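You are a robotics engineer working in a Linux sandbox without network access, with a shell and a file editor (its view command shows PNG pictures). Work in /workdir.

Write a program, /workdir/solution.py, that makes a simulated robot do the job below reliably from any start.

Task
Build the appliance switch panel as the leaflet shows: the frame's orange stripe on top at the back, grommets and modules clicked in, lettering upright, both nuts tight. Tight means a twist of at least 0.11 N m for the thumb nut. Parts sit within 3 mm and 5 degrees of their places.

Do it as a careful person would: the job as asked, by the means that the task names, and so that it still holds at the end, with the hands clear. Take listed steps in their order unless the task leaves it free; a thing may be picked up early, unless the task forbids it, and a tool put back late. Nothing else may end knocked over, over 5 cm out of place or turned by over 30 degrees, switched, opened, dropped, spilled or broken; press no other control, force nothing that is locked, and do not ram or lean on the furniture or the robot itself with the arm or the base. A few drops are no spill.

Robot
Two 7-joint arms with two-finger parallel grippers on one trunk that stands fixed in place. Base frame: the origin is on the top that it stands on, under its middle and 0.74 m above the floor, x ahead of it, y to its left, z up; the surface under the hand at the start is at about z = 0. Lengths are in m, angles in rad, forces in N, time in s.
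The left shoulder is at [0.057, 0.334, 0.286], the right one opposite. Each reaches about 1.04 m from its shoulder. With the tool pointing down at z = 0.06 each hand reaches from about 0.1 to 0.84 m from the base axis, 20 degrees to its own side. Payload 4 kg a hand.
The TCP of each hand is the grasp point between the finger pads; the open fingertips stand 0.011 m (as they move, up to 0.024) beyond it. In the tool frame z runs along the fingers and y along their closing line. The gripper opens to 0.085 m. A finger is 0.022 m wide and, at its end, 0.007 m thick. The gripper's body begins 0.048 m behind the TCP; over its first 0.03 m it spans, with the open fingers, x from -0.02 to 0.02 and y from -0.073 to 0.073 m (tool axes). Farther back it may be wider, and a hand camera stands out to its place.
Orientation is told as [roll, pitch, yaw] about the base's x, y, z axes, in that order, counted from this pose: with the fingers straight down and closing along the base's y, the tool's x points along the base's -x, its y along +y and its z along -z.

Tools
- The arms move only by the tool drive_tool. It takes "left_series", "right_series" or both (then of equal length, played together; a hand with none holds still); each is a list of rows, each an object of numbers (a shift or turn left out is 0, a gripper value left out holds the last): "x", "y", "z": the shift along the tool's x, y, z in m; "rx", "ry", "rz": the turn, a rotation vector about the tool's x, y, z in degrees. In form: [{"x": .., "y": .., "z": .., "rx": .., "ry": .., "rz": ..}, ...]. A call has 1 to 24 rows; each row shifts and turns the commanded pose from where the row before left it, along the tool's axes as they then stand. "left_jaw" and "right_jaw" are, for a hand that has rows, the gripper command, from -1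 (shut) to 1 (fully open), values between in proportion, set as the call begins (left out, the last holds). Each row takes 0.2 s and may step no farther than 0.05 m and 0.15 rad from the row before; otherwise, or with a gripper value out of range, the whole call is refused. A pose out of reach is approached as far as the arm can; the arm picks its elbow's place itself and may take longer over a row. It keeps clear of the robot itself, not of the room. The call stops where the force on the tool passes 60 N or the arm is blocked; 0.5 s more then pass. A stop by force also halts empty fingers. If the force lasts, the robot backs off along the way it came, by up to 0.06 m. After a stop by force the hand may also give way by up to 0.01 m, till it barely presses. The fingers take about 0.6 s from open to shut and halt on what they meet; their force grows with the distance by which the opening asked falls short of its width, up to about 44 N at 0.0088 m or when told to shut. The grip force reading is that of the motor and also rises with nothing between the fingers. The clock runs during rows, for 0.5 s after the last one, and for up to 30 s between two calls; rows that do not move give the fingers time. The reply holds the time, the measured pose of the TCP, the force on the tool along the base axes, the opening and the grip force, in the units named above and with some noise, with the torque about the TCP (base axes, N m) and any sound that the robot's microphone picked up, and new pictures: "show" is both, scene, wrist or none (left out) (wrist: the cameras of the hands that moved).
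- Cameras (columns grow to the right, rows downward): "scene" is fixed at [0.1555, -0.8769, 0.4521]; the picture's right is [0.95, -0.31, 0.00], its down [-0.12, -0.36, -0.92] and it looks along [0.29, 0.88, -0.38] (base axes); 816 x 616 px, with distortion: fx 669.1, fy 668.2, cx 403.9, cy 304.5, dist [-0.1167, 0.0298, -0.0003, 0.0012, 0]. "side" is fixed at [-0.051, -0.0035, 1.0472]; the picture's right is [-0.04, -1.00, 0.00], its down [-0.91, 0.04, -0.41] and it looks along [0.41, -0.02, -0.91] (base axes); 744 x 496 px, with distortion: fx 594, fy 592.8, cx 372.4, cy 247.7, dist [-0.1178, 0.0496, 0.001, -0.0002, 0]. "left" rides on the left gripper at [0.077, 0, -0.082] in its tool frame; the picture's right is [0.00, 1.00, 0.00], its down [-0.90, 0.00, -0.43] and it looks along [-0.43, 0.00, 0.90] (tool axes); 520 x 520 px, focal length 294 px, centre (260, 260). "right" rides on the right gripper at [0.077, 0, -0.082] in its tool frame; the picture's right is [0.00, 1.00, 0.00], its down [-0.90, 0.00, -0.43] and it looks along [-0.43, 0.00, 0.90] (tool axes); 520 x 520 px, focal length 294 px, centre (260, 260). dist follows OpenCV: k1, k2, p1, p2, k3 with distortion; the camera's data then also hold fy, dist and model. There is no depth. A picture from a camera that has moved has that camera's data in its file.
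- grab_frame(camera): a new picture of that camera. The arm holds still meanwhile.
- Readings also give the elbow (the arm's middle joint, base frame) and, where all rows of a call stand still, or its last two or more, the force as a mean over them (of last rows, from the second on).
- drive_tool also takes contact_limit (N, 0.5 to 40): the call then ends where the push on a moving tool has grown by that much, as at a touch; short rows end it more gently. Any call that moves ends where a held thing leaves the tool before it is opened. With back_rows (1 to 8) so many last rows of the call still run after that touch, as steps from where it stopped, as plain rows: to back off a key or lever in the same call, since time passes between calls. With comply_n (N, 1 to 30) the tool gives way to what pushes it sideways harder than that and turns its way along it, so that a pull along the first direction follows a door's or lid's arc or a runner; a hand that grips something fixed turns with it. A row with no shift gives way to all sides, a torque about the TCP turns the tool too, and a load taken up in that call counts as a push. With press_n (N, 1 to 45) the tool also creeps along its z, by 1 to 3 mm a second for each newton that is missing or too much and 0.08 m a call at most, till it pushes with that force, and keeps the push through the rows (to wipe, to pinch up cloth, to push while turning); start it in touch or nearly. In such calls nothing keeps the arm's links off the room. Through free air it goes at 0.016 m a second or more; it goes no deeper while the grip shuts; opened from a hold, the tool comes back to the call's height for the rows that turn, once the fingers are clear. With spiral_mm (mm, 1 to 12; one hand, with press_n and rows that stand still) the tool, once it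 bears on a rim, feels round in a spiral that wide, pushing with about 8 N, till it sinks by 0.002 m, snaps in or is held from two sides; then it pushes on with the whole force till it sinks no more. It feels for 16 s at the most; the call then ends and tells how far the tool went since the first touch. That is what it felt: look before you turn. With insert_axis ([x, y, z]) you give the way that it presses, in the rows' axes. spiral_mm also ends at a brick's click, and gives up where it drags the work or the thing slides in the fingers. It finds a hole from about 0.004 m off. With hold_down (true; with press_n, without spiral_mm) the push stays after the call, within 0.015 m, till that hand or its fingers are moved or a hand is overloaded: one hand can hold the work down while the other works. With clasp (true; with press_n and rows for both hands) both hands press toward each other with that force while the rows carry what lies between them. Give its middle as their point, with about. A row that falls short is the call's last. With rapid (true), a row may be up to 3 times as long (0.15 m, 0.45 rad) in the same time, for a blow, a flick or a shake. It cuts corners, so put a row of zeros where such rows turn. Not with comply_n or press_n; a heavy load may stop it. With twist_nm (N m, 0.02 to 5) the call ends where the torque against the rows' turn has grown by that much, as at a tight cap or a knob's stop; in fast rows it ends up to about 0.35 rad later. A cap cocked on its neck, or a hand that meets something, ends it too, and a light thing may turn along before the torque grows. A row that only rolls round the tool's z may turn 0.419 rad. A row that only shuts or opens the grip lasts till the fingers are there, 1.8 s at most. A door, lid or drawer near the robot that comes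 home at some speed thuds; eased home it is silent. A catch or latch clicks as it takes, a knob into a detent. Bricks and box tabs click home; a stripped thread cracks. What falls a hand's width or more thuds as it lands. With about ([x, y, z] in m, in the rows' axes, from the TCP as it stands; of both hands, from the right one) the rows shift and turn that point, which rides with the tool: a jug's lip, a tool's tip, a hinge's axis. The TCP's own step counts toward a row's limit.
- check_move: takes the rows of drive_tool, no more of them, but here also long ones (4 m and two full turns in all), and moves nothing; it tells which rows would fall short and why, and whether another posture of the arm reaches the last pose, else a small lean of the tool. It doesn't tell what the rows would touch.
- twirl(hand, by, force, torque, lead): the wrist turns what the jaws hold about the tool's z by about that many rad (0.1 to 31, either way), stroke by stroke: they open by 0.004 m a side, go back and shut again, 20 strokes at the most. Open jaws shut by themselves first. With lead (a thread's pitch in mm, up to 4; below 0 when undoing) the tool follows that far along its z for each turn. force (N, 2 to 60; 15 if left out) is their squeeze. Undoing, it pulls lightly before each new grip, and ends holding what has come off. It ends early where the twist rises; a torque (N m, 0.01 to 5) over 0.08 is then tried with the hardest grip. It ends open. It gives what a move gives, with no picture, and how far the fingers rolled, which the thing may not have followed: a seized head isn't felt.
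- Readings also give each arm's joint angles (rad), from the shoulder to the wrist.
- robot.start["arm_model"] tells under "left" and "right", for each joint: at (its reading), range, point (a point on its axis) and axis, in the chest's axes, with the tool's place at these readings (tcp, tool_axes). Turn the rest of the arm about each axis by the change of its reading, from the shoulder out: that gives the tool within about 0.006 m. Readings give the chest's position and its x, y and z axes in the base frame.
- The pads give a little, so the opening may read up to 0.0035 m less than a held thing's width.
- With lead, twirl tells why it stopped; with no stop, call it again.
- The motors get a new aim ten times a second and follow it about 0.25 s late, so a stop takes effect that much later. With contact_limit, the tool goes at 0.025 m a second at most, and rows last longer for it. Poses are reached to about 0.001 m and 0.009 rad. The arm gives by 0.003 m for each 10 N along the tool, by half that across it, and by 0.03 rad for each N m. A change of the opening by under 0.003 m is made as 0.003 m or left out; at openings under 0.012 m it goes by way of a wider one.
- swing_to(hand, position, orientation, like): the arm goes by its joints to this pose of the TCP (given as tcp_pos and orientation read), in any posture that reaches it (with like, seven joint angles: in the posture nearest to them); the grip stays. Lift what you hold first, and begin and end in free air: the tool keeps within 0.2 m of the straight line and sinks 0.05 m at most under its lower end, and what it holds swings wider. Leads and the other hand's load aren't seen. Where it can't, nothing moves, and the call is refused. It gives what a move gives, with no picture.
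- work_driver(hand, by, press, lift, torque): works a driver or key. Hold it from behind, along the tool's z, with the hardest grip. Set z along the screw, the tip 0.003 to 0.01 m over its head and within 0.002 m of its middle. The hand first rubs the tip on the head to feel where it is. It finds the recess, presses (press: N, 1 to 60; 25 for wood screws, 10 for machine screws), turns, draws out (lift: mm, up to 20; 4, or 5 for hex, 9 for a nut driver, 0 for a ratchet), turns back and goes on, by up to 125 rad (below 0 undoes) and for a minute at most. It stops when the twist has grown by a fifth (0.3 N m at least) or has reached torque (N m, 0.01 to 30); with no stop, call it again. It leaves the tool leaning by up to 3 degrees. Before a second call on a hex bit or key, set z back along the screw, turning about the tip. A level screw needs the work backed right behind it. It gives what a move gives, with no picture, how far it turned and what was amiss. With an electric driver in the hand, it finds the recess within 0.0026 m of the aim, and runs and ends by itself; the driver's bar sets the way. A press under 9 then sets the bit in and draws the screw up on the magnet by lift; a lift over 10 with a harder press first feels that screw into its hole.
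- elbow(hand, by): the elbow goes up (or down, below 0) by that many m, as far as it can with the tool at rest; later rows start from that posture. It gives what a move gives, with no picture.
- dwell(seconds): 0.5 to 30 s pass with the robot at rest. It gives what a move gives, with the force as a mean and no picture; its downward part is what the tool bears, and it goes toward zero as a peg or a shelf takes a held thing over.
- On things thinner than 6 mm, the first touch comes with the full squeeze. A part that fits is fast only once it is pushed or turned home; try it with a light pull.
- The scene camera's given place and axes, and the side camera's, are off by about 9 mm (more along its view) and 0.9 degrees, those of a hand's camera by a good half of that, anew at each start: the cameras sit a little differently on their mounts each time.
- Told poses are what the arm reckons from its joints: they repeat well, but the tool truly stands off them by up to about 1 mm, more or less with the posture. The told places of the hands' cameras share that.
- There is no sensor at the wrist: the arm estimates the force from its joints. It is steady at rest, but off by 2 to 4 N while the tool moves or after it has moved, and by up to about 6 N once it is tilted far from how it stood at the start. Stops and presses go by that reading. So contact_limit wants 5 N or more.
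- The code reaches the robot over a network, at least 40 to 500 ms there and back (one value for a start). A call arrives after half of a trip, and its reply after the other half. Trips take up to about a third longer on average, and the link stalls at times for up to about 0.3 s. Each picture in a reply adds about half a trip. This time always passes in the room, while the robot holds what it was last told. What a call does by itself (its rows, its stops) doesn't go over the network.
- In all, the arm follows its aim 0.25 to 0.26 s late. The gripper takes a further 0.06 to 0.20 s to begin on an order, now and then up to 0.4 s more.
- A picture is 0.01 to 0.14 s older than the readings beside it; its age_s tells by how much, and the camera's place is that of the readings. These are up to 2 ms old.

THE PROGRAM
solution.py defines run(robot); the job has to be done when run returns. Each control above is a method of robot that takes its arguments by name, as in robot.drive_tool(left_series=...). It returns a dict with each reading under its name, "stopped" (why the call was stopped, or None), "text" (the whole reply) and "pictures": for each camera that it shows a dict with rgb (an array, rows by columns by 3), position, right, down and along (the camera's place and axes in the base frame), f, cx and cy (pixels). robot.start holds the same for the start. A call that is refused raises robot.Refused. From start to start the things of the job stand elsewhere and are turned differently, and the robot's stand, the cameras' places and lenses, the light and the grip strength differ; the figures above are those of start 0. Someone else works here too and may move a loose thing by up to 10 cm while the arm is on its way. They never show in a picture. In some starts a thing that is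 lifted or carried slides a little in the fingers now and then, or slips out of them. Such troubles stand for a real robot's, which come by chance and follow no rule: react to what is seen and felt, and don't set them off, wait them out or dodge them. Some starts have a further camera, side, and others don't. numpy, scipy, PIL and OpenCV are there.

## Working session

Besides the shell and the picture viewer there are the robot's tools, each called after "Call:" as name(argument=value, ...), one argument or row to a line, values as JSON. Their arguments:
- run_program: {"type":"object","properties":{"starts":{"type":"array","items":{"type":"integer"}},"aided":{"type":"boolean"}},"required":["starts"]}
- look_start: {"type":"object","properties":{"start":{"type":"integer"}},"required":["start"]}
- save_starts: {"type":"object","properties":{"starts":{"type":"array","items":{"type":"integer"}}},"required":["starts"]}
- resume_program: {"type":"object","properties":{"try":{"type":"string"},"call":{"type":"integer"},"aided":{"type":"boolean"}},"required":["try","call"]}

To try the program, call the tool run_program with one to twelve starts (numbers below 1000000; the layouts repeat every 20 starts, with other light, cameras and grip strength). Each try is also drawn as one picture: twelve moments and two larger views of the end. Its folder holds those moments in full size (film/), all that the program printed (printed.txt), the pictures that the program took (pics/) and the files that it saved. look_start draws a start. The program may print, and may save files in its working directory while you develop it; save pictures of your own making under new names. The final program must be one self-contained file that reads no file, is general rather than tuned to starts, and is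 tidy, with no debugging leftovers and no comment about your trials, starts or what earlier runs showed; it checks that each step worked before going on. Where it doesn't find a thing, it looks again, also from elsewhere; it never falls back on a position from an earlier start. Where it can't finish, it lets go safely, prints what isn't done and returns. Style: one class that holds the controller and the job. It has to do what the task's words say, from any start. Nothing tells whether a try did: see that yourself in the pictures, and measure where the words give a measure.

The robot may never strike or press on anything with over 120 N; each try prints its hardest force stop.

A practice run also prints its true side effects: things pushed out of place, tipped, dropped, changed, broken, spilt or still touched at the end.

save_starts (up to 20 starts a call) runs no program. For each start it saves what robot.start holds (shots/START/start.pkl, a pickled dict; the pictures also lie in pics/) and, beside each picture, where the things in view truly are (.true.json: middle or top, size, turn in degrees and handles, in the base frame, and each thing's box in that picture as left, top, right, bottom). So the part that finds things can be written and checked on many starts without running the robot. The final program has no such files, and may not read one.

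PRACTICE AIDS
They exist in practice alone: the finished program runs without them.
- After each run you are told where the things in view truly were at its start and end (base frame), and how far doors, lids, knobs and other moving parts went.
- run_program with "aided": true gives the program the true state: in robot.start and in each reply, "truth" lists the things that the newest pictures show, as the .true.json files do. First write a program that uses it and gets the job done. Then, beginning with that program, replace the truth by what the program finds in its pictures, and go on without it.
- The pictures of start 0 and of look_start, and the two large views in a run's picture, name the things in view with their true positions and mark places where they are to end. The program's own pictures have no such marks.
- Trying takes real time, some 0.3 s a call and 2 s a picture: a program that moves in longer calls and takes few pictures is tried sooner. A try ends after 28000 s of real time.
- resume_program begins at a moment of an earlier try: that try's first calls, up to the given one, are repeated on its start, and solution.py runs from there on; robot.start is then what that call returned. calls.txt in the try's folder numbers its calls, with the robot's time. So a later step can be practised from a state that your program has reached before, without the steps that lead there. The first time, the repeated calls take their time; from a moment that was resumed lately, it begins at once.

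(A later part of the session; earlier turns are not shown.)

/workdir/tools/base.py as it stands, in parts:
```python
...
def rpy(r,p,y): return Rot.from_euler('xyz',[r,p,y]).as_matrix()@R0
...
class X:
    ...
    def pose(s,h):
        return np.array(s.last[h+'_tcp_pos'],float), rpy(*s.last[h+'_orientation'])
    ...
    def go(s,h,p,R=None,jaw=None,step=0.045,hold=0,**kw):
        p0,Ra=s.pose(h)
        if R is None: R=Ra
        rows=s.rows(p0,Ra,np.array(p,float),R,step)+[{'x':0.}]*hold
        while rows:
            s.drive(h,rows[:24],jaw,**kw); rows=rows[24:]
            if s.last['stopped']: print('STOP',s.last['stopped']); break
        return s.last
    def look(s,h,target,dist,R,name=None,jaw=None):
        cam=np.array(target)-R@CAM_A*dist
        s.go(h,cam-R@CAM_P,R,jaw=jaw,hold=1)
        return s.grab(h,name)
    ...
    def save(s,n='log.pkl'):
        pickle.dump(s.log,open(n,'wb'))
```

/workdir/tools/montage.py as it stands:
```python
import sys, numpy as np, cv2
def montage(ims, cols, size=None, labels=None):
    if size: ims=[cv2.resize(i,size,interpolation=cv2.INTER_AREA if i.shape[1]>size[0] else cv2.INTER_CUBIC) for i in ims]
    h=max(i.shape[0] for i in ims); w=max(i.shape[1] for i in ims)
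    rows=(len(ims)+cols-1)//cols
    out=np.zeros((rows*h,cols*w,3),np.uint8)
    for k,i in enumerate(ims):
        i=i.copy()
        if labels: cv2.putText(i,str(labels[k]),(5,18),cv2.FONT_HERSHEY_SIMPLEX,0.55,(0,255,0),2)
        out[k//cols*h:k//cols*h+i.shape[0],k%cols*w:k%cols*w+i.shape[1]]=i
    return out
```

View /workdir/view/a.png

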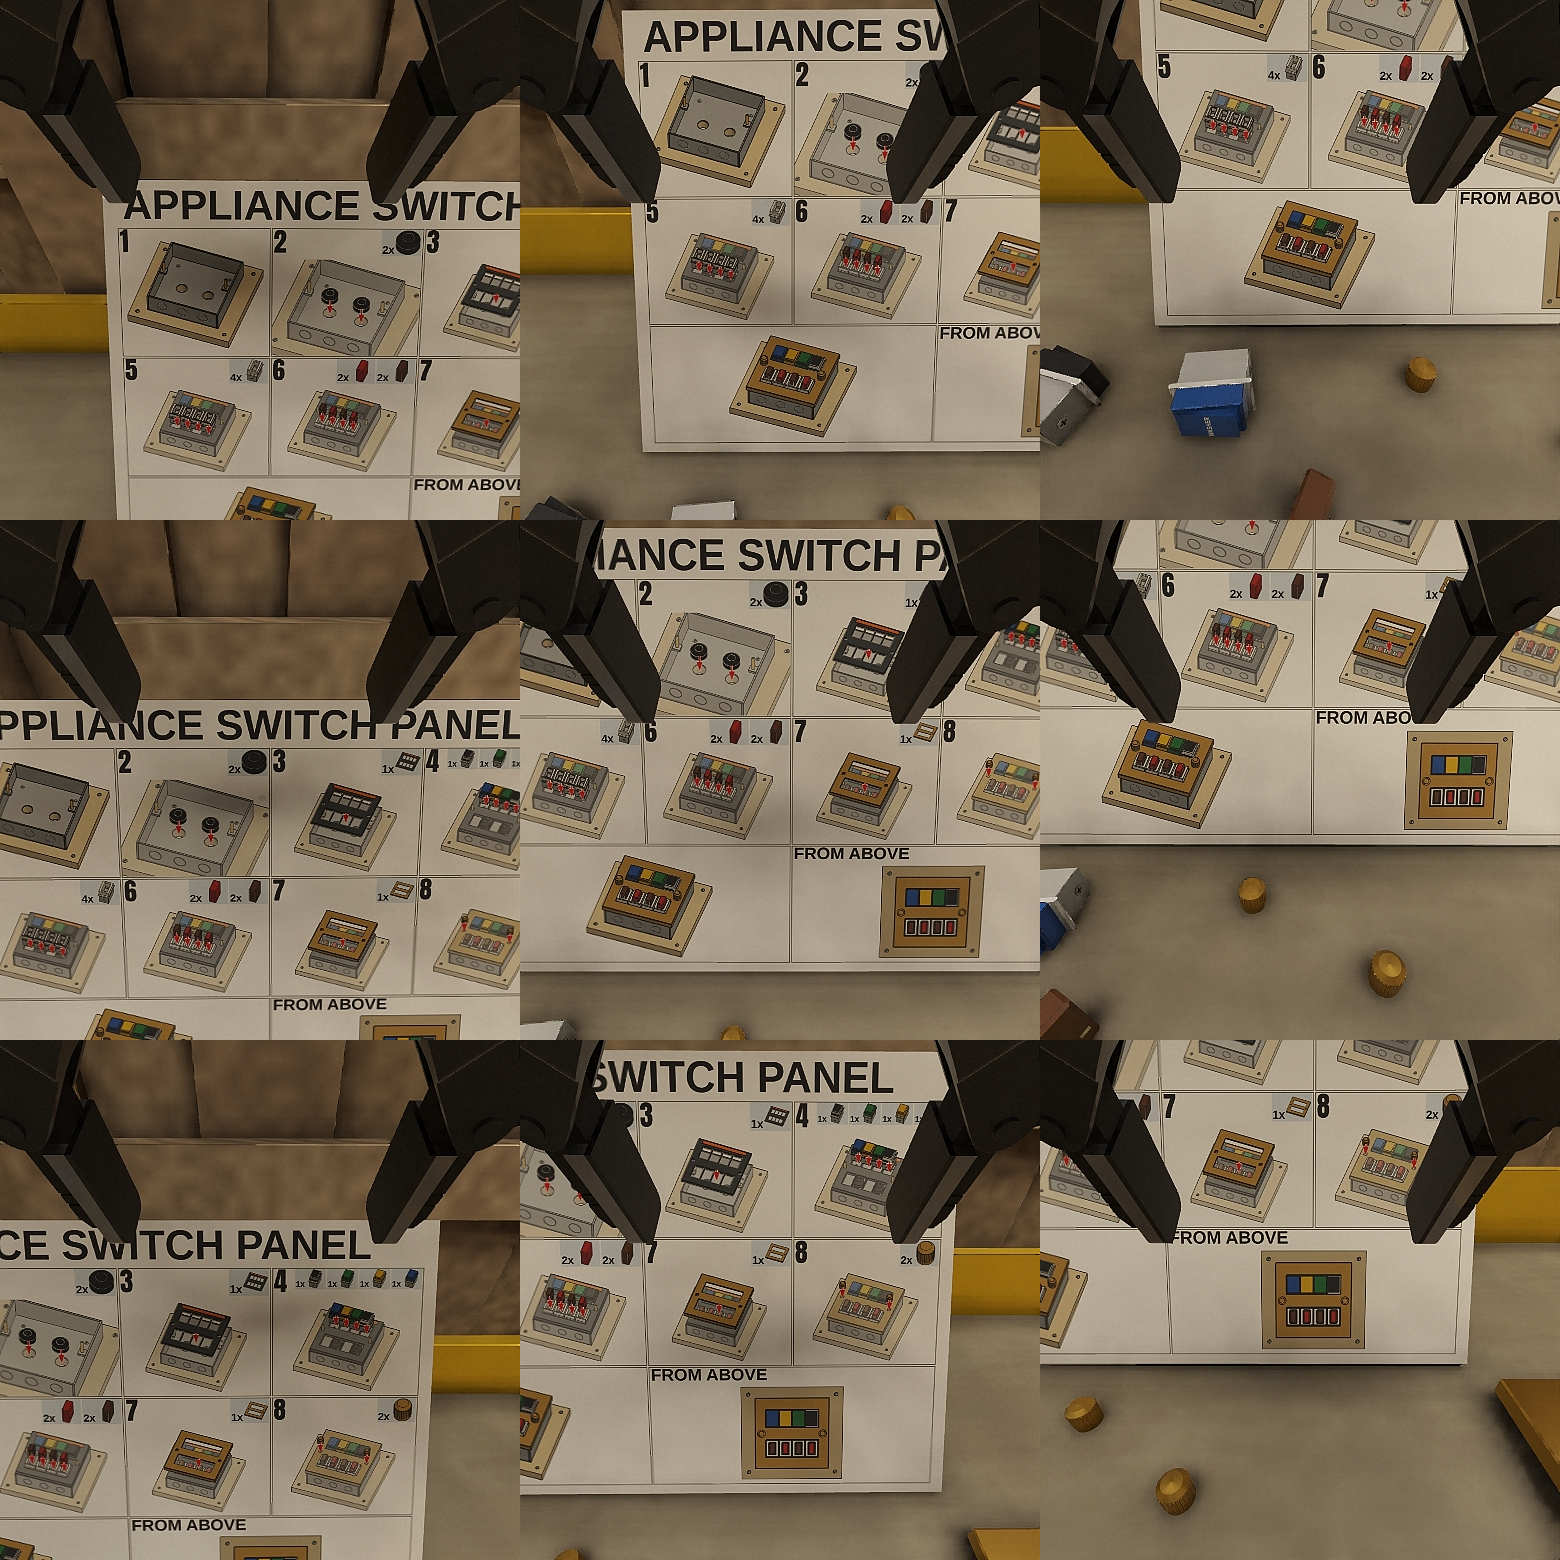

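View /workdir/view/b.png

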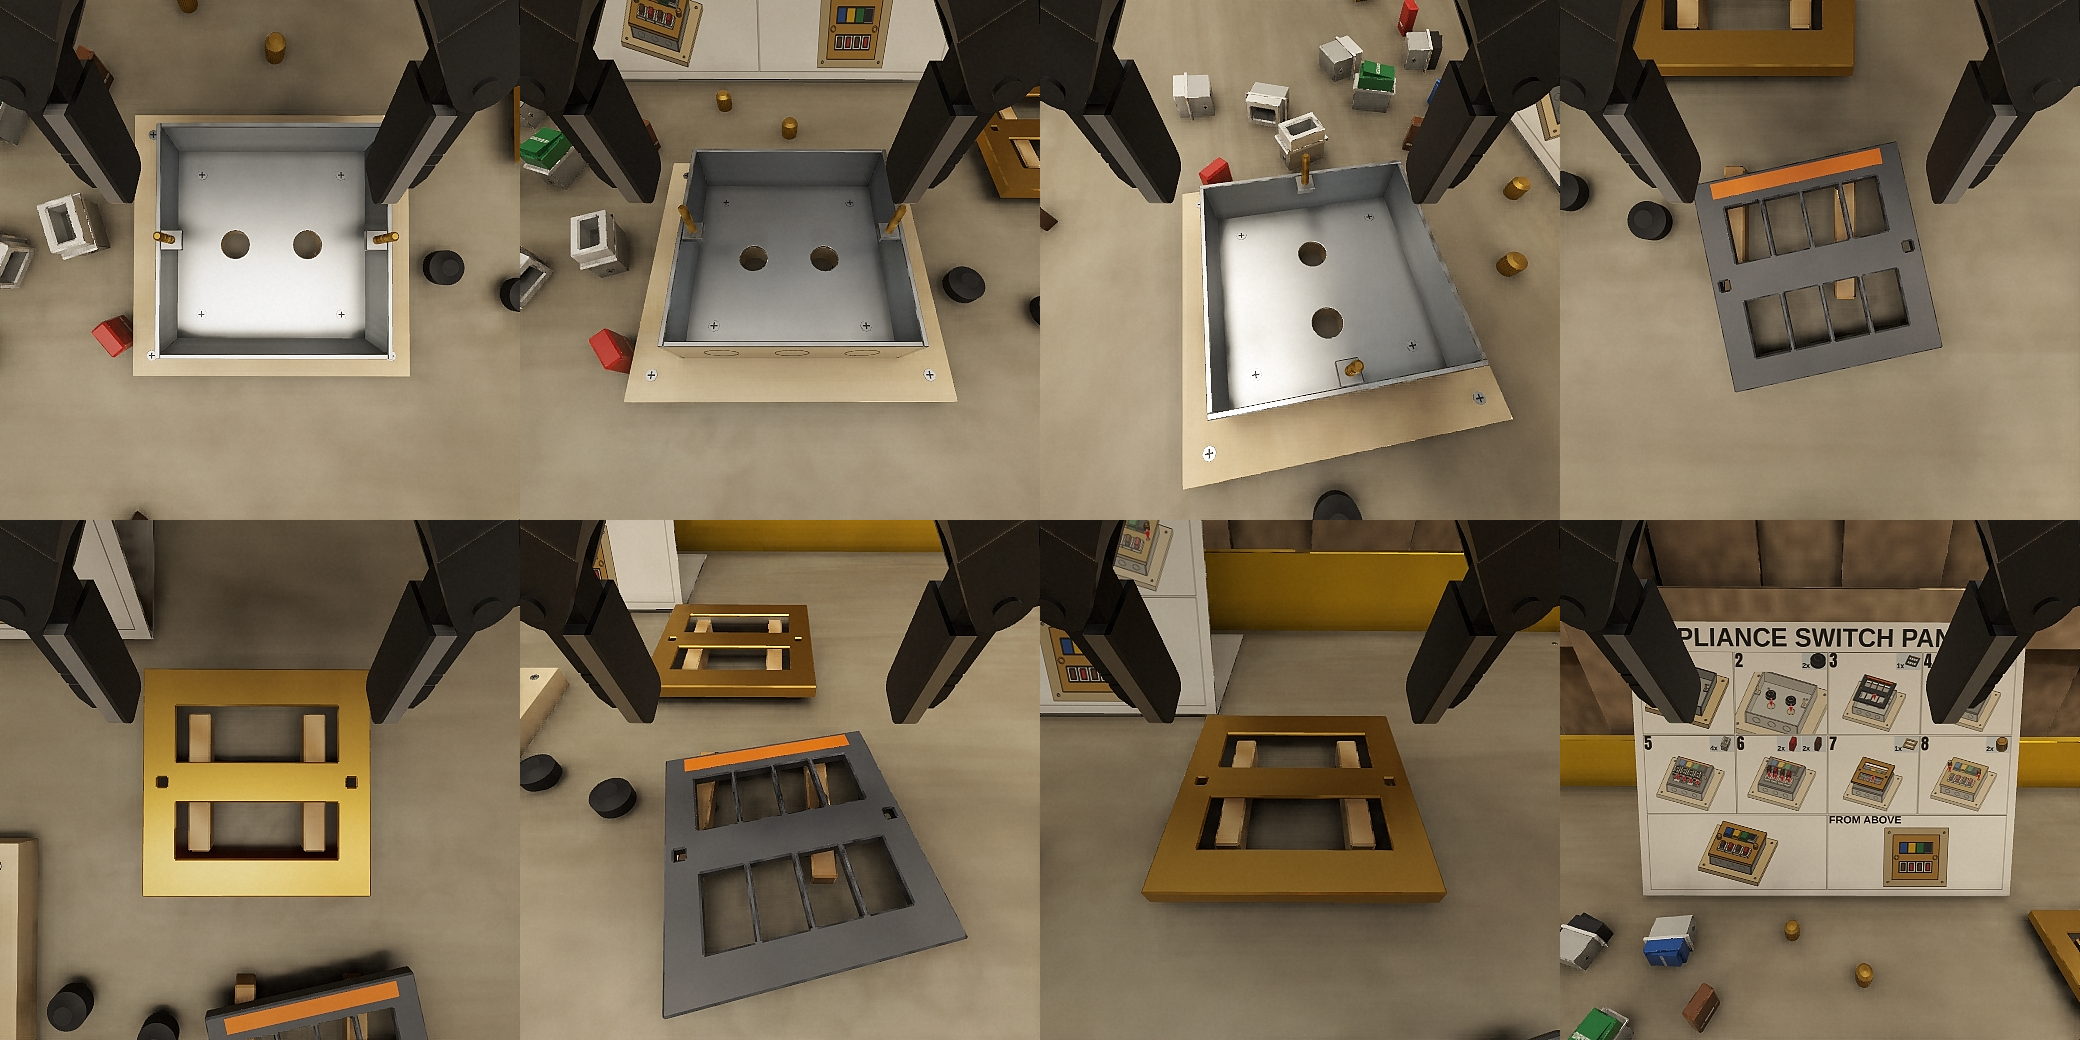

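```bash
cd /workdir; python3 - <<'E'
import sys; sys.path.insert(0,'tools')
from montage import *
import pickle, json
def proj(p,P):
    d=P-p['position']; x=d@p['right']/(d@p['along']); y=d@p['down']/(d@p['along'])
    k=p.get('dist',np.zeros(5)); r2=x*x+y*y; s=1+k[0]*r2+k[1]*r2*r2
    return x*s*p['f']+p['cx'], y*s*p.get('fy',p['f'])+p['cy']
ims=[]
for s in range(20):
    d=pickle.load(open(f'shots/{s}/start.pkl','rb'))
    print(s,list(d['pictures']),d['left_tcp_pos'],d['left_orientation'],d['right_tcp_pos'],d['right_orientation'],d['chest position'], d['pictures']['scene']['position'], d['pictures']['left']['f'], d['pictures']['right']['f'])
    row=[]
    for c in ('right','left'):
        p=d['pictures'][c]
        X,Y=np.meshgrid(np.arange(0.72,0.48,-0.001),np.arange(0.2,-0.2,-0.001),indexing='ij')
        P=np.stack([X,Y,0.03+0*X],-1)
        u,v=proj(p,P)
        row.append(cv2.remap(p['rgb'][...,::-1],u.astype('f4'),v.astype('f4'),cv2.INTER_CUBIC))
    ims.append(row[0])
cv2.imwrite('view/a.png',montage(ims,4,labels=list(range(20))))
E
```

```text
0 ['scene', 'right', 'left', 'side'] [0.4028, 0.2206, 0.366] [-0.001, -0.002, -0.002] [0.4414, -0.1295, 0.32] [0.0, 0.0, 0.0] [0.0002, 0.0001, 0.2859] [ 0.1555 -0.8769  0.4521] 293.5 293.5
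1 ['scene', 'right', 'left', 'side'] [0.3681, 0.2757, 0.3664] [-0.002, -0.002, 0.0] [0.4529, -0.0788, 0.2892] [0.004, 0.002, -0.003] [-0.0001, 0.0, 0.2857] [0.0112 0.9587 0.5666] 293.5 293.5
2 ['scene', 'right', 'left', 'side'] [0.4508, 0.3027, 0.3466] [0.0, 0.0, 0.0] [0.4549, -0.0671, 0.369] [0.0, 0.0, 0.0] [-0.0001, -0.0001, 0.2858] [0.0182 0.9584 0.4298] 293.5 293.5
3 ['scene', 'right', 'left', 'side'] [0.4243, 0.1769, 0.3524] [0.0, 0.0, 0.0] [0.4256, -0.1738, 0.3371] [0.0, 0.0, 0.002] [-0.0, -0.0002, 0.2858] [ 0.1891 -0.8236  0.5018] 293.5 293.5
4 ['scene', 'right', 'left', 'side'] [0.435, 0.3248, 0.3069] [-0.002, 0.0, 0.0] [0.4563, -0.0642, 0.3795] [0.0, 0.002, -0.004] [0.0, 0.0001, 0.286] [0.0532 0.9645 0.4349] 293.5 293.5
5 ['scene', 'right', 'left', 'side'] [0.3649, 0.0932, 0.3745] [0.0, 0.0, 0.002] [0.4566, -0.2957, 0.327] [0.0, -0.002, 0.002] [0.0001, -0.0, 0.2859] [ 0.278  -0.8022  0.5496] 293.5 293.5
6 ['scene', 'right', 'left', 'side'] [0.3838, 0.2533, 0.3503] [-0.001, 0.002, 0.0] [0.4472, -0.1076, 0.3051] [0.0, 0.0, -0.002] [0.0001, -0.0, 0.2857] [ 0.0568 -0.8885  0.4491] 293.5 293.5
7 ['scene', 'right', 'left', 'side'] [0.4071, 0.2141, 0.2995] [0.0, 0.0, 0.002] [0.4308, -0.1606, 0.2919] [0.0, 0.0, 0.0] [0.0001, -0.0002, 0.2857] [ 0.2057 -0.9131  0.3488] 293.5 293.5
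8 ['scene', 'right', 'left', 'side'] [0.4724, 0.5223, 0.2783] [0.0, 0.0, 0.002] [0.3759, 0.0003, 0.3653] [0.0, 0.0, 0.002] [0.0, -0.0001, 0.2858] [0.1558 1.0237 0.5279] 293.5 293.5
9 ['scene', 'right', 'left', 'side'] [0.448, 0.3073, 0.2984] [0.0, 0.0, 0.0] [0.4544, -0.0713, 0.3689] [-0.002, 0.0, 0.0] [-0.0001, 0.0, 0.2859] [ 0.653  -0.7829  0.4837] 293.5 293.5
10 ['scene', 'right', 'left', 'side'] [0.4315, 0.1614, 0.3578] [0.0, -0.002, 0.004] [0.453, -0.3007, 0.2954] [0.0, -0.002, 0.0] [0.0003, -0.0001, 0.286] [0.1128 0.8542 0.5628] 293.5 293.5
11 ['scene', 'right', 'left', 'side'] [0.4874, 0.4506, 0.3426] [0.0, -0.002, -0.002] [0.376, 0.0038, 0.3141] [0.002, 0.0, 0.002] [-0.0001, 0.0001, 0.2857] [0.1018 1.0569 0.3845] 293.5 293.5
12 ['scene', 'right', 'left', 'side'] [0.4401, 0.3194, 0.3799] [-0.002, -0.002, 0.002] [0.3734, -0.0453, 0.3438] [0.0, 0.0, 0.002] [0.0, 0.0, 0.2856] [0.5759 0.9373 0.5802] 293.5 293.5
13 ['scene', 'right', 'left', 'side'] [0.436, 0.4503, 0.2884] [0.0, 0.002, 0.0] [0.3763, -0.0028, 0.2712] [0.0, 0.0, 0.0] [0.0, 0.0003, 0.2857] [-0.8719  1.1734  0.6517] 293.5 293.5
14 ['scene', 'right', 'left', 'side'] [0.4677, 0.2768, 0.2724] [-0.002, -0.002, 0.002] [0.4348, -0.1494, 0.3191] [0.0, 0.0, 0.0] [-0.0001, -0.0, 0.2858] [0.0087 0.8815 0.4113] 293.5 293.5
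15 ['scene', 'right', 'left', 'side'] [0.3946, 0.3725, 0.3499] [-0.002, 0.0, -0.002] [0.3736, 0.044, 0.311] [0.0, 0.0, 0.0] [0.0, 0.0002, 0.2856] [-0.3574 -0.5004  0.4849] 293.5 293.5
16 ['scene', 'right', 'left', 'side'] [0.4211, 0.3449, 0.331] [0.0, -0.004, 0.003] [0.4513, -0.0867, 0.273] [0.0, 0.0, 0.0] [0.0001, -0.0001, 0.2857] [0.1147 1.0321 0.3471] 293.5 293.5
17 ['scene', 'right', 'left', 'side'] [0.5335, 0.43, 0.2954] [0.0, 0.0, 0.002] [0.4523, -0.0812, 0.3258] [0.002, -0.002, 0.0] [-0.0001, -0.0002, 0.2857] [0.0637 0.8691 0.3691] 293.5 293.5
18 ['scene', 'right', 'left', 'side'] [0.4555, 0.2963, 0.3576] [-0.002, -0.002, 0.002] [0.5032, -0.2054, 0.2826] [0.0, -0.002, 0.0] [-0.0001, -0.0001, 0.2859] [ 0.0258 -0.7741  0.4873] 293.5 293.5
19 ['scene', 'right', 'left', 'side'] [0.406, 0.2164, 0.3667] [0.0, -0.002, 0.002] [0.431, -0.1603, 0.3424] [0.0, 0.0, 0.0] [-0.0, -0.0001, 0.2859] [ 0.2907 -0.8439  0.4241] 293.5 293.5
```

View /workdir/view/a.png

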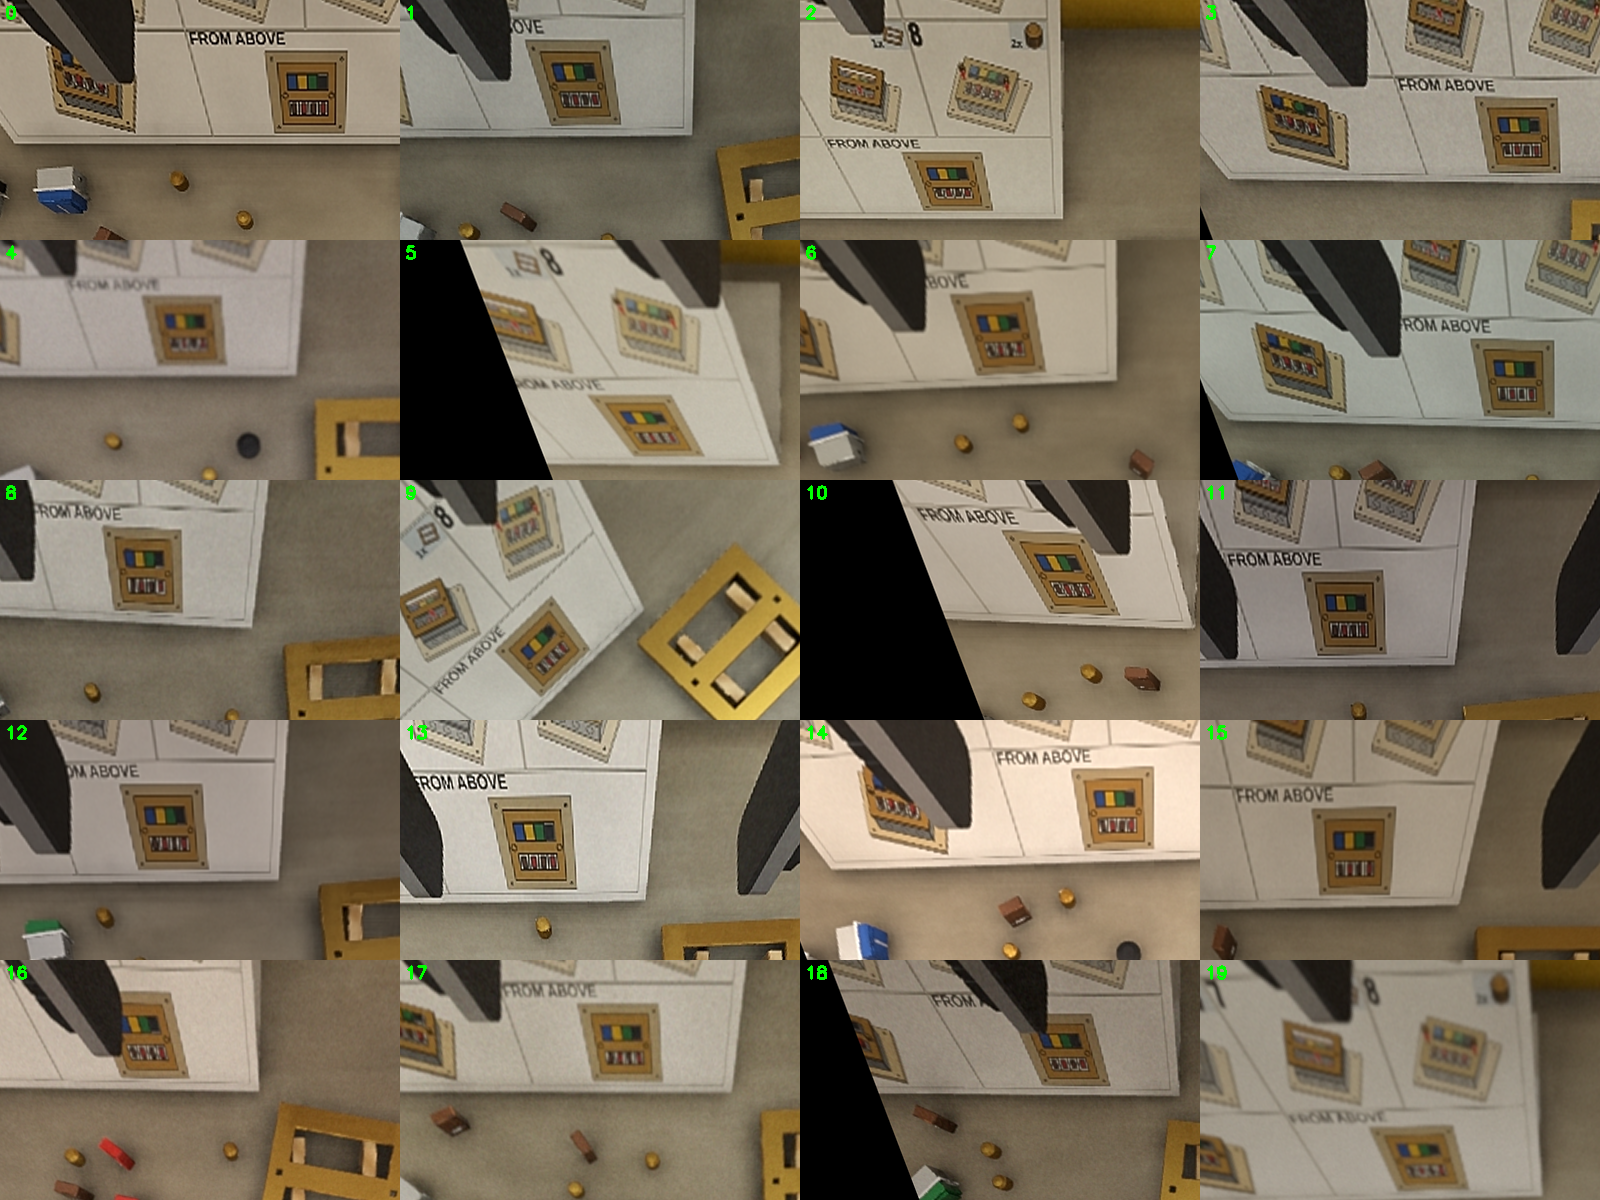

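```bash
cd /workdir; python3 - <<'E'
import json, numpy as np
for s in range(20):
    th={}
    for c in ['scene','side','left','right']:
        for t in json.load(open(f'shots/{s}/pics/000_{c}.true.json'))['things']:
            th[(t['name'],tuple(t['centre']))]=t
    T=[t for k,t in sorted(th.items())]
    g=lambda n:[t for t in T if n in t['name']]
    f=lambda t:'(%d,%d,%d|%d,%d)'%(t['centre'][0]*1000,t['centre'][1]*1000,t['centre'][2]*1000,t['yaw'],t['tilt'])
    sm=[t for t in T if t['size'][0]<0.05]
    C=np.array([t['centre'][:2] for t in sm]); D=np.linalg.norm(C[:,None]-C,axis=2)+np.eye(len(C))
    print(s,len(T),'fr',*map(f,g('frame')),'cv',*map(f,g('cover')),'gr',*map(f,g('grommet')),'car',*map(f,g('carrier')),'tilts',[t['tilt'] for t in g('module')],'mind %.3f'%D.min(), 'xr',C[:,0].min(),C[:,0].max(),'yr',C[:,1].min(),C[:,1].max(), [t['name'] for t in T if not any(n in t['name'] for n in ('frame','cover','grommet','carrier','module'))])
E
cat > solution.py <<'E'
import sys; sys.path.insert(0,'/workdir/tools')
from base import *
def run(robot):
    x=X(robot)
    x.go('left',[0.35,0.35,0.3])
    R=rpy(0,-0.5,0)
    x.go('right',[0.4,0,0.3],R)
    x.look('right',[0.625,-0.08,0.055],0.135,R,'leaflet')
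    x.go('right',[0.4,-0.1,0.3],R)
    x.go('right',[0.35,-0.3,0.3],rpy(0,0,0))
    def lk(t,yaw,pitch=0,d=0.15):
        R=rpy(0,pitch,yaw)
        p,_=x.pose('left'); x.go('left',[p[0],p[1],0.16])
        x.go('left',np.array(t)+[0,0,0.14],R)
        x.look('left',t,d,R,'part')
    for t in ([0.464,0.165,0.02],[0.378,0.101,0.02],[0.49,0.094,0.02],[0.28,0.193,0.012],[0.519,0.397,0.012]):
        for yaw in (-1.5,0,1.0):
            lk(t,yaw)
    x.save()
E
```

```text
0 16 fr (297,-343,18|-78,0) cv (500,-295,17|-90,0) gr (328,-229,9|110,0) (349,-170,9|-145,0) car (148,66,16|52,0) (490,94,16|65,0) (299,72,16|131,0) (548,296,16|-3,0) tilts [86, 86, 86, 86, 0, 86, 0, 86] mind 0.063 xr 0.148 0.548 yr -0.229 0.397 []
1 16 fr (219,-233,12|-74,6) cv (515,-200,17|-81,0) gr (281,-100,9|-95,0) (393,-120,9|22,0) car (385,440,16|-49,0) (509,86,16|150,0) (179,35,16|65,0) (440,329,16|-73,0) tilts [0, 0, 0, 0, 86, 86, 86, 86] mind 0.046 xr 0.179 0.546 yr -0.12 0.5 []
2 16 fr (225,-238,18|-85,0) cv (401,-193,17|-93,0) gr (168,-99,9|15,0) (245,-130,9|24,0) car (139,288,16|55,0) (376,99,16|35,0) (189,510,16|-94,0) (465,230,16|-32,0) tilts [86, 86, 86, 86, 86, 86, 86, 86] mind 0.067 xr 0.139 0.465 yr -0.13 0.51 []
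3 16 fr (226,-289,18|-89,0) cv (455,-246,17|-91,0) gr (208,-162,9|-146,0) (314,-146,9|-59,0) car (488,343,16|-74,0) (531,234,16|-56,0) (197,405,16|9,0) (449,59,16|19,0) tilts [0, 86, 86, 86, 86, 86, 0, 86] mind 0.065 xr 0.197 0.531 yr -0.162 0.405 []
4 16 fr (287,-204,18|-92,0) cv (492,-192,17|-89,0) gr (167,7,9|87,0) (521,-49,9|-178,0) car (215,212,16|106,0) (218,-43,16|-138,0) (260,186,16|-176,0) (477,311,16|-117,0) tilts [0, 0, 86, 0, 0, 86, 86, 86] mind 0.052 xr 0.167 0.545 yr -0.049 0.461 []
5 16 fr (207,-269,16|-91,10) cv (386,-232,15|-89,7) gr (62,-59,9|179,0) (259,-161,9|32,0) car (103,66,16|79,0) (434,404,16|53,0) (111,-41,16|-46,0) (126,-86,16|44,0) tilts [86, 0, 86, 86, 86, 0, 86, 86] mind 0.047 xr 0.062 0.435 yr -0.161 0.404 []
6 16 fr (312,-333,18|-84,0) cv (498,-297,17|-88,0) gr (226,-186,9|-58,0) (376,-185,9|-126,0) car (439,363,16|84,0) (504,-144,16|-37,0) (210,293,16|-144,0) (524,233,16|-65,0) tilts [0, 86, 86, 86, 0, 86, 86, 0] mind 0.059 xr 0.21 0.525 yr -0.186 0.364 []
7 16 fr (221,-329,17|-72,8) cv (437,-291,17|-90,0) gr (161,-24,9|102,0) (290,-184,9|-105,0) car (444,-8,16|-20,0) (493,29,16|31,0) (87,-1,16|-20,0) (248,329,16|-31,0) tilts [86, 0, 86, 86, 86, 86, 0, 86] mind 0.061 xr 0.087 0.533 yr -0.184 0.329 []
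8 16 fr (320,-175,18|-90,0) cv (491,-153,17|-85,0) gr (271,-34,9|171,0) (318,-61,9|-161,0) car (190,127,16|115,0) (226,3,16|-16,0) (166,206,16|-139,0) (447,268,16|-87,0) tilts [0, 86, 86, 0, 0, 86, 0, 86] mind 0.053 xr 0.166 0.584 yr -0.061 0.487 []
9 16 fr (446,-294,18|-51,0) cv (562,-138,17|-45,0) gr (324,-225,9|-57,0) (375,-188,9|167,0) car (214,35,16|3,0) (339,104,16|-170,0) (-75,93,16|-101,0) (208,315,16|-23,0) tilts [0, 86, 86, 86, 86, 0, 86, 0] mind 0.061 xr -0.075 0.375 yr -0.225 0.315 []
10 16 fr (301,-366,18|-94,0) cv (518,-349,17|-85,0) gr (352,-224,9|-28,0) (448,-224,9|-116,0) car (365,295,16|-22,0) (527,-138,16|175,0) (216,-30,16|-73,0) (271,46,16|130,0) tilts [0, 86, 86, 0, 86, 86, 0, 0] mind 0.060 xr 0.216 0.527 yr -0.224 0.351 []
11 16 fr (245,-155,18|-101,0) cv (434,-143,17|-85,0) gr (180,-19,9|-84,0) (452,90,9|69,0) car (176,53,16|90,0) (306,557,16|-74,0) (385,226,16|156,0) (498,323,16|-179,0) tilts [86, 0, 86, 86, 0, 86, 86, 86] mind 0.061 xr 0.176 0.498 yr -0.019 0.557 []
12 16 fr (225,-202,12|-94,7) cv (495,-199,17|-85,0) gr (165,-24,9|56,0) (364,-84,9|137,0) car (182,-74,16|134,0) (332,484,16|128,0) (201,203,16|-28,0) (528,346,16|135,0) tilts [0, 86, 86, 86, 86, 0, 86, 86] mind 0.053 xr 0.165 0.558 yr -0.084 0.484 []
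13 16 fr (231,-193,18|-87,0) cv (451,-141,17|-88,0) gr (223,-23,9|-31,0) (321,-43,9|-49,0) car (110,183,16|-64,0) (190,48,16|-43,0) (282,395,16|51,0) (463,365,16|128,0) tilts [0, 86, 86, 86, 0, 0, 86, 86] mind 0.054 xr 0.11 0.463 yr -0.043 0.435 []
14 16 fr (247,-309,14|-92,9) cv (496,-303,17|-92,0) gr (216,-99,9|129,0) (502,-125,9|-180,0) car (545,-8,16|-154,0) (656,237,16|-168,0) (396,241,16|168,0) (621,287,16|101,0) tilts [0, 86, 0, 0, 0, 86, 86, 86] mind 0.061 xr 0.216 0.656 yr -0.125 0.407 []
15 16 fr (191,-181,14|-100,7) cv (447,-148,17|-90,0) gr (93,66,9|144,0) (300,-43,9|91,0) car (364,-32,16|153,0) (506,181,16|-105,0) (213,319,16|169,0) (507,248,16|144,0) tilts [0, 0, 86, 86, 86, 86, 0, 0] mind 0.063 xr 0.093 0.511 yr -0.043 0.492 []
16 16 fr (319,-160,18|-84,0) cv (497,-147,17|-100,0) gr (185,86,9|-35,0) (295,-24,9|5,0) car (219,24,16|-34,0) (487,130,16|-14,0) (473,69,16|169,0) (527,84,16|-36,0) tilts [86, 86, 86, 86, 86, 86, 86, 86] mind 0.056 xr 0.185 0.545 yr -0.024 0.508 []
17 16 fr (325,-285,18|-78,0) cv (498,-240,17|-89,0) gr (195,-6,9|-83,0) (386,-167,9|-179,0) car (536,19,16|124,0) (565,158,16|24,0) (323,315,16|10,0) (329,404,16|78,0) tilts [86, 0, 86, 0, 86, 86, 86, 0] mind 0.060 xr 0.195 0.565 yr -0.167 0.404 []
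18 16 fr (295,-304,18|-118,0) cv (490,-237,17|-95,0) gr (174,-92,9|80,0) (325,-130,9|-174,0) car (267,330,16|23,0) (567,78,16|-24,0) (142,216,16|62,0) (295,239,16|118,0) tilts [86, 0, 0, 86, 86, 0, 86, 0] mind 0.067 xr 0.142 0.567 yr -0.13 0.375 []
19 16 fr (213,-286,18|-94,0) cv (404,-249,17|-80,0) gr (165,-134,9|-140,0) (367,-114,9|-131,0) car (96,-26,16|-60,0) (113,133,16|-86,0) (50,209,16|-147,0) (455,164,16|135,0) tilts [0, 0, 86, 86, 86, 86, 0, 86] mind 0.056 xr 0.05 0.517 yr -0.134 0.428 []
```

Call:
run_program(
  starts=[20],
  aided=true,
)

```text
start 20: the program ran to its end; ended at 87 s after 66 calls; force stops 0; side effects: none; picture: runs/003_start20/film.png
truly, at the start (base frame, m): grid frame middle [0.297, -0.343, 0.018], turned -78.0 degrees; brown fuse carrier middle [0.148, 0.065, 0.016], turned 52.0 degrees; red fuse carrier middle [0.299, 0.072, 0.016], turned 131.0 degrees; brown fuse carrier middle [0.49, 0.094, 0.016], turned 65.0 degrees; red fuse carrier middle [0.548, 0.296, 0.016], turned -3.0 degrees; brass cover plate middle [0.5, -0.295, 0.017], turned -90.0 degrees; cable grommet middle [0.348, -0.17, 0.009], turned -145.0 degrees; cable grommet middle [0.328, -0.229, 0.009], turned 110.0 degrees; blue rocker module middle [0.545, 0.143, 0.012], turned 5.0 degrees; fuse module middle [0.378, 0.101, 0.018], turned -72.0 degrees; yellow rocker module middle [0.519, 0.396, 0.012], turned 102.0 degrees; fuse module middle [0.355, 0.167, 0.012], turned 67.0 degrees; green rocker module middle [0.464, 0.164, 0.02], turned -109.0 degrees; fuse module middle [0.281, 0.193, 0.012], turned 1.0 degrees; black rocker module middle [0.546, 0.231, 0.012], turned 165.0 degrees; fuse module middle [0.446, 0.231, 0.012],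 turned -164.0 degrees
truly, at the end (base frame, m): grid frame middle [0.297, -0.343, 0.018], turned -78.0 degrees; brown fuse carrier middle [0.148, 0.065, 0.016], turned 52.0 degrees; red fuse carrier middle [0.299, 0.072, 0.016], turned 131.0 degrees; brown fuse carrier middle [0.49, 0.094, 0.016], turned 65.0 degrees; red fuse carrier middle [0.548, 0.296, 0.016], turned -3.0 degrees; brass cover plate middle [0.5, -0.295, 0.017], turned -90.0 degrees; cable grommet middle [0.348, -0.17, 0.009], turned -145.0 degrees; cable grommet middle [0.328, -0.229, 0.009], turned 110.0 degrees; blue rocker module middle [0.545, 0.143, 0.012], turned 5.0 degrees; fuse module middle [0.378, 0.101, 0.018], turned -72.0 degrees; yellow rocker module middle [0.519, 0.396, 0.012], turned 102.0 degrees; fuse module middle [0.355, 0.167, 0.012], turned 67.0 degrees; green rocker module middle [0.464, 0.164, 0.02], turned -109.0 degrees; fuse module middle [0.281, 0.193, 0.012], turned 1.0 degrees; black rocker module middle [0.546, 0.231, 0.012], turned 165.0 degrees; fuse module middle [0.446, 0.231, 0.012], turned -164.0 degrees
```

```bash
cd /workdir; python3 - <<'E'
import sys; sys.path.insert(0,'tools')
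from montage import *
import pickle
L=pickle.load(open('runs/003_start20/log.pkl','rb'))
ims=[cv2.cvtColor(cv2.rotate(l['pic']['rgb'],cv2.ROTATE_180),cv2.COLOR_RGB2BGR) for l in L]
cv2.imwrite('view/a.png',montage([i[175:345,175:345] for i in ims[:16]],4,(476,476)))
E
```

```text
(no output)
```

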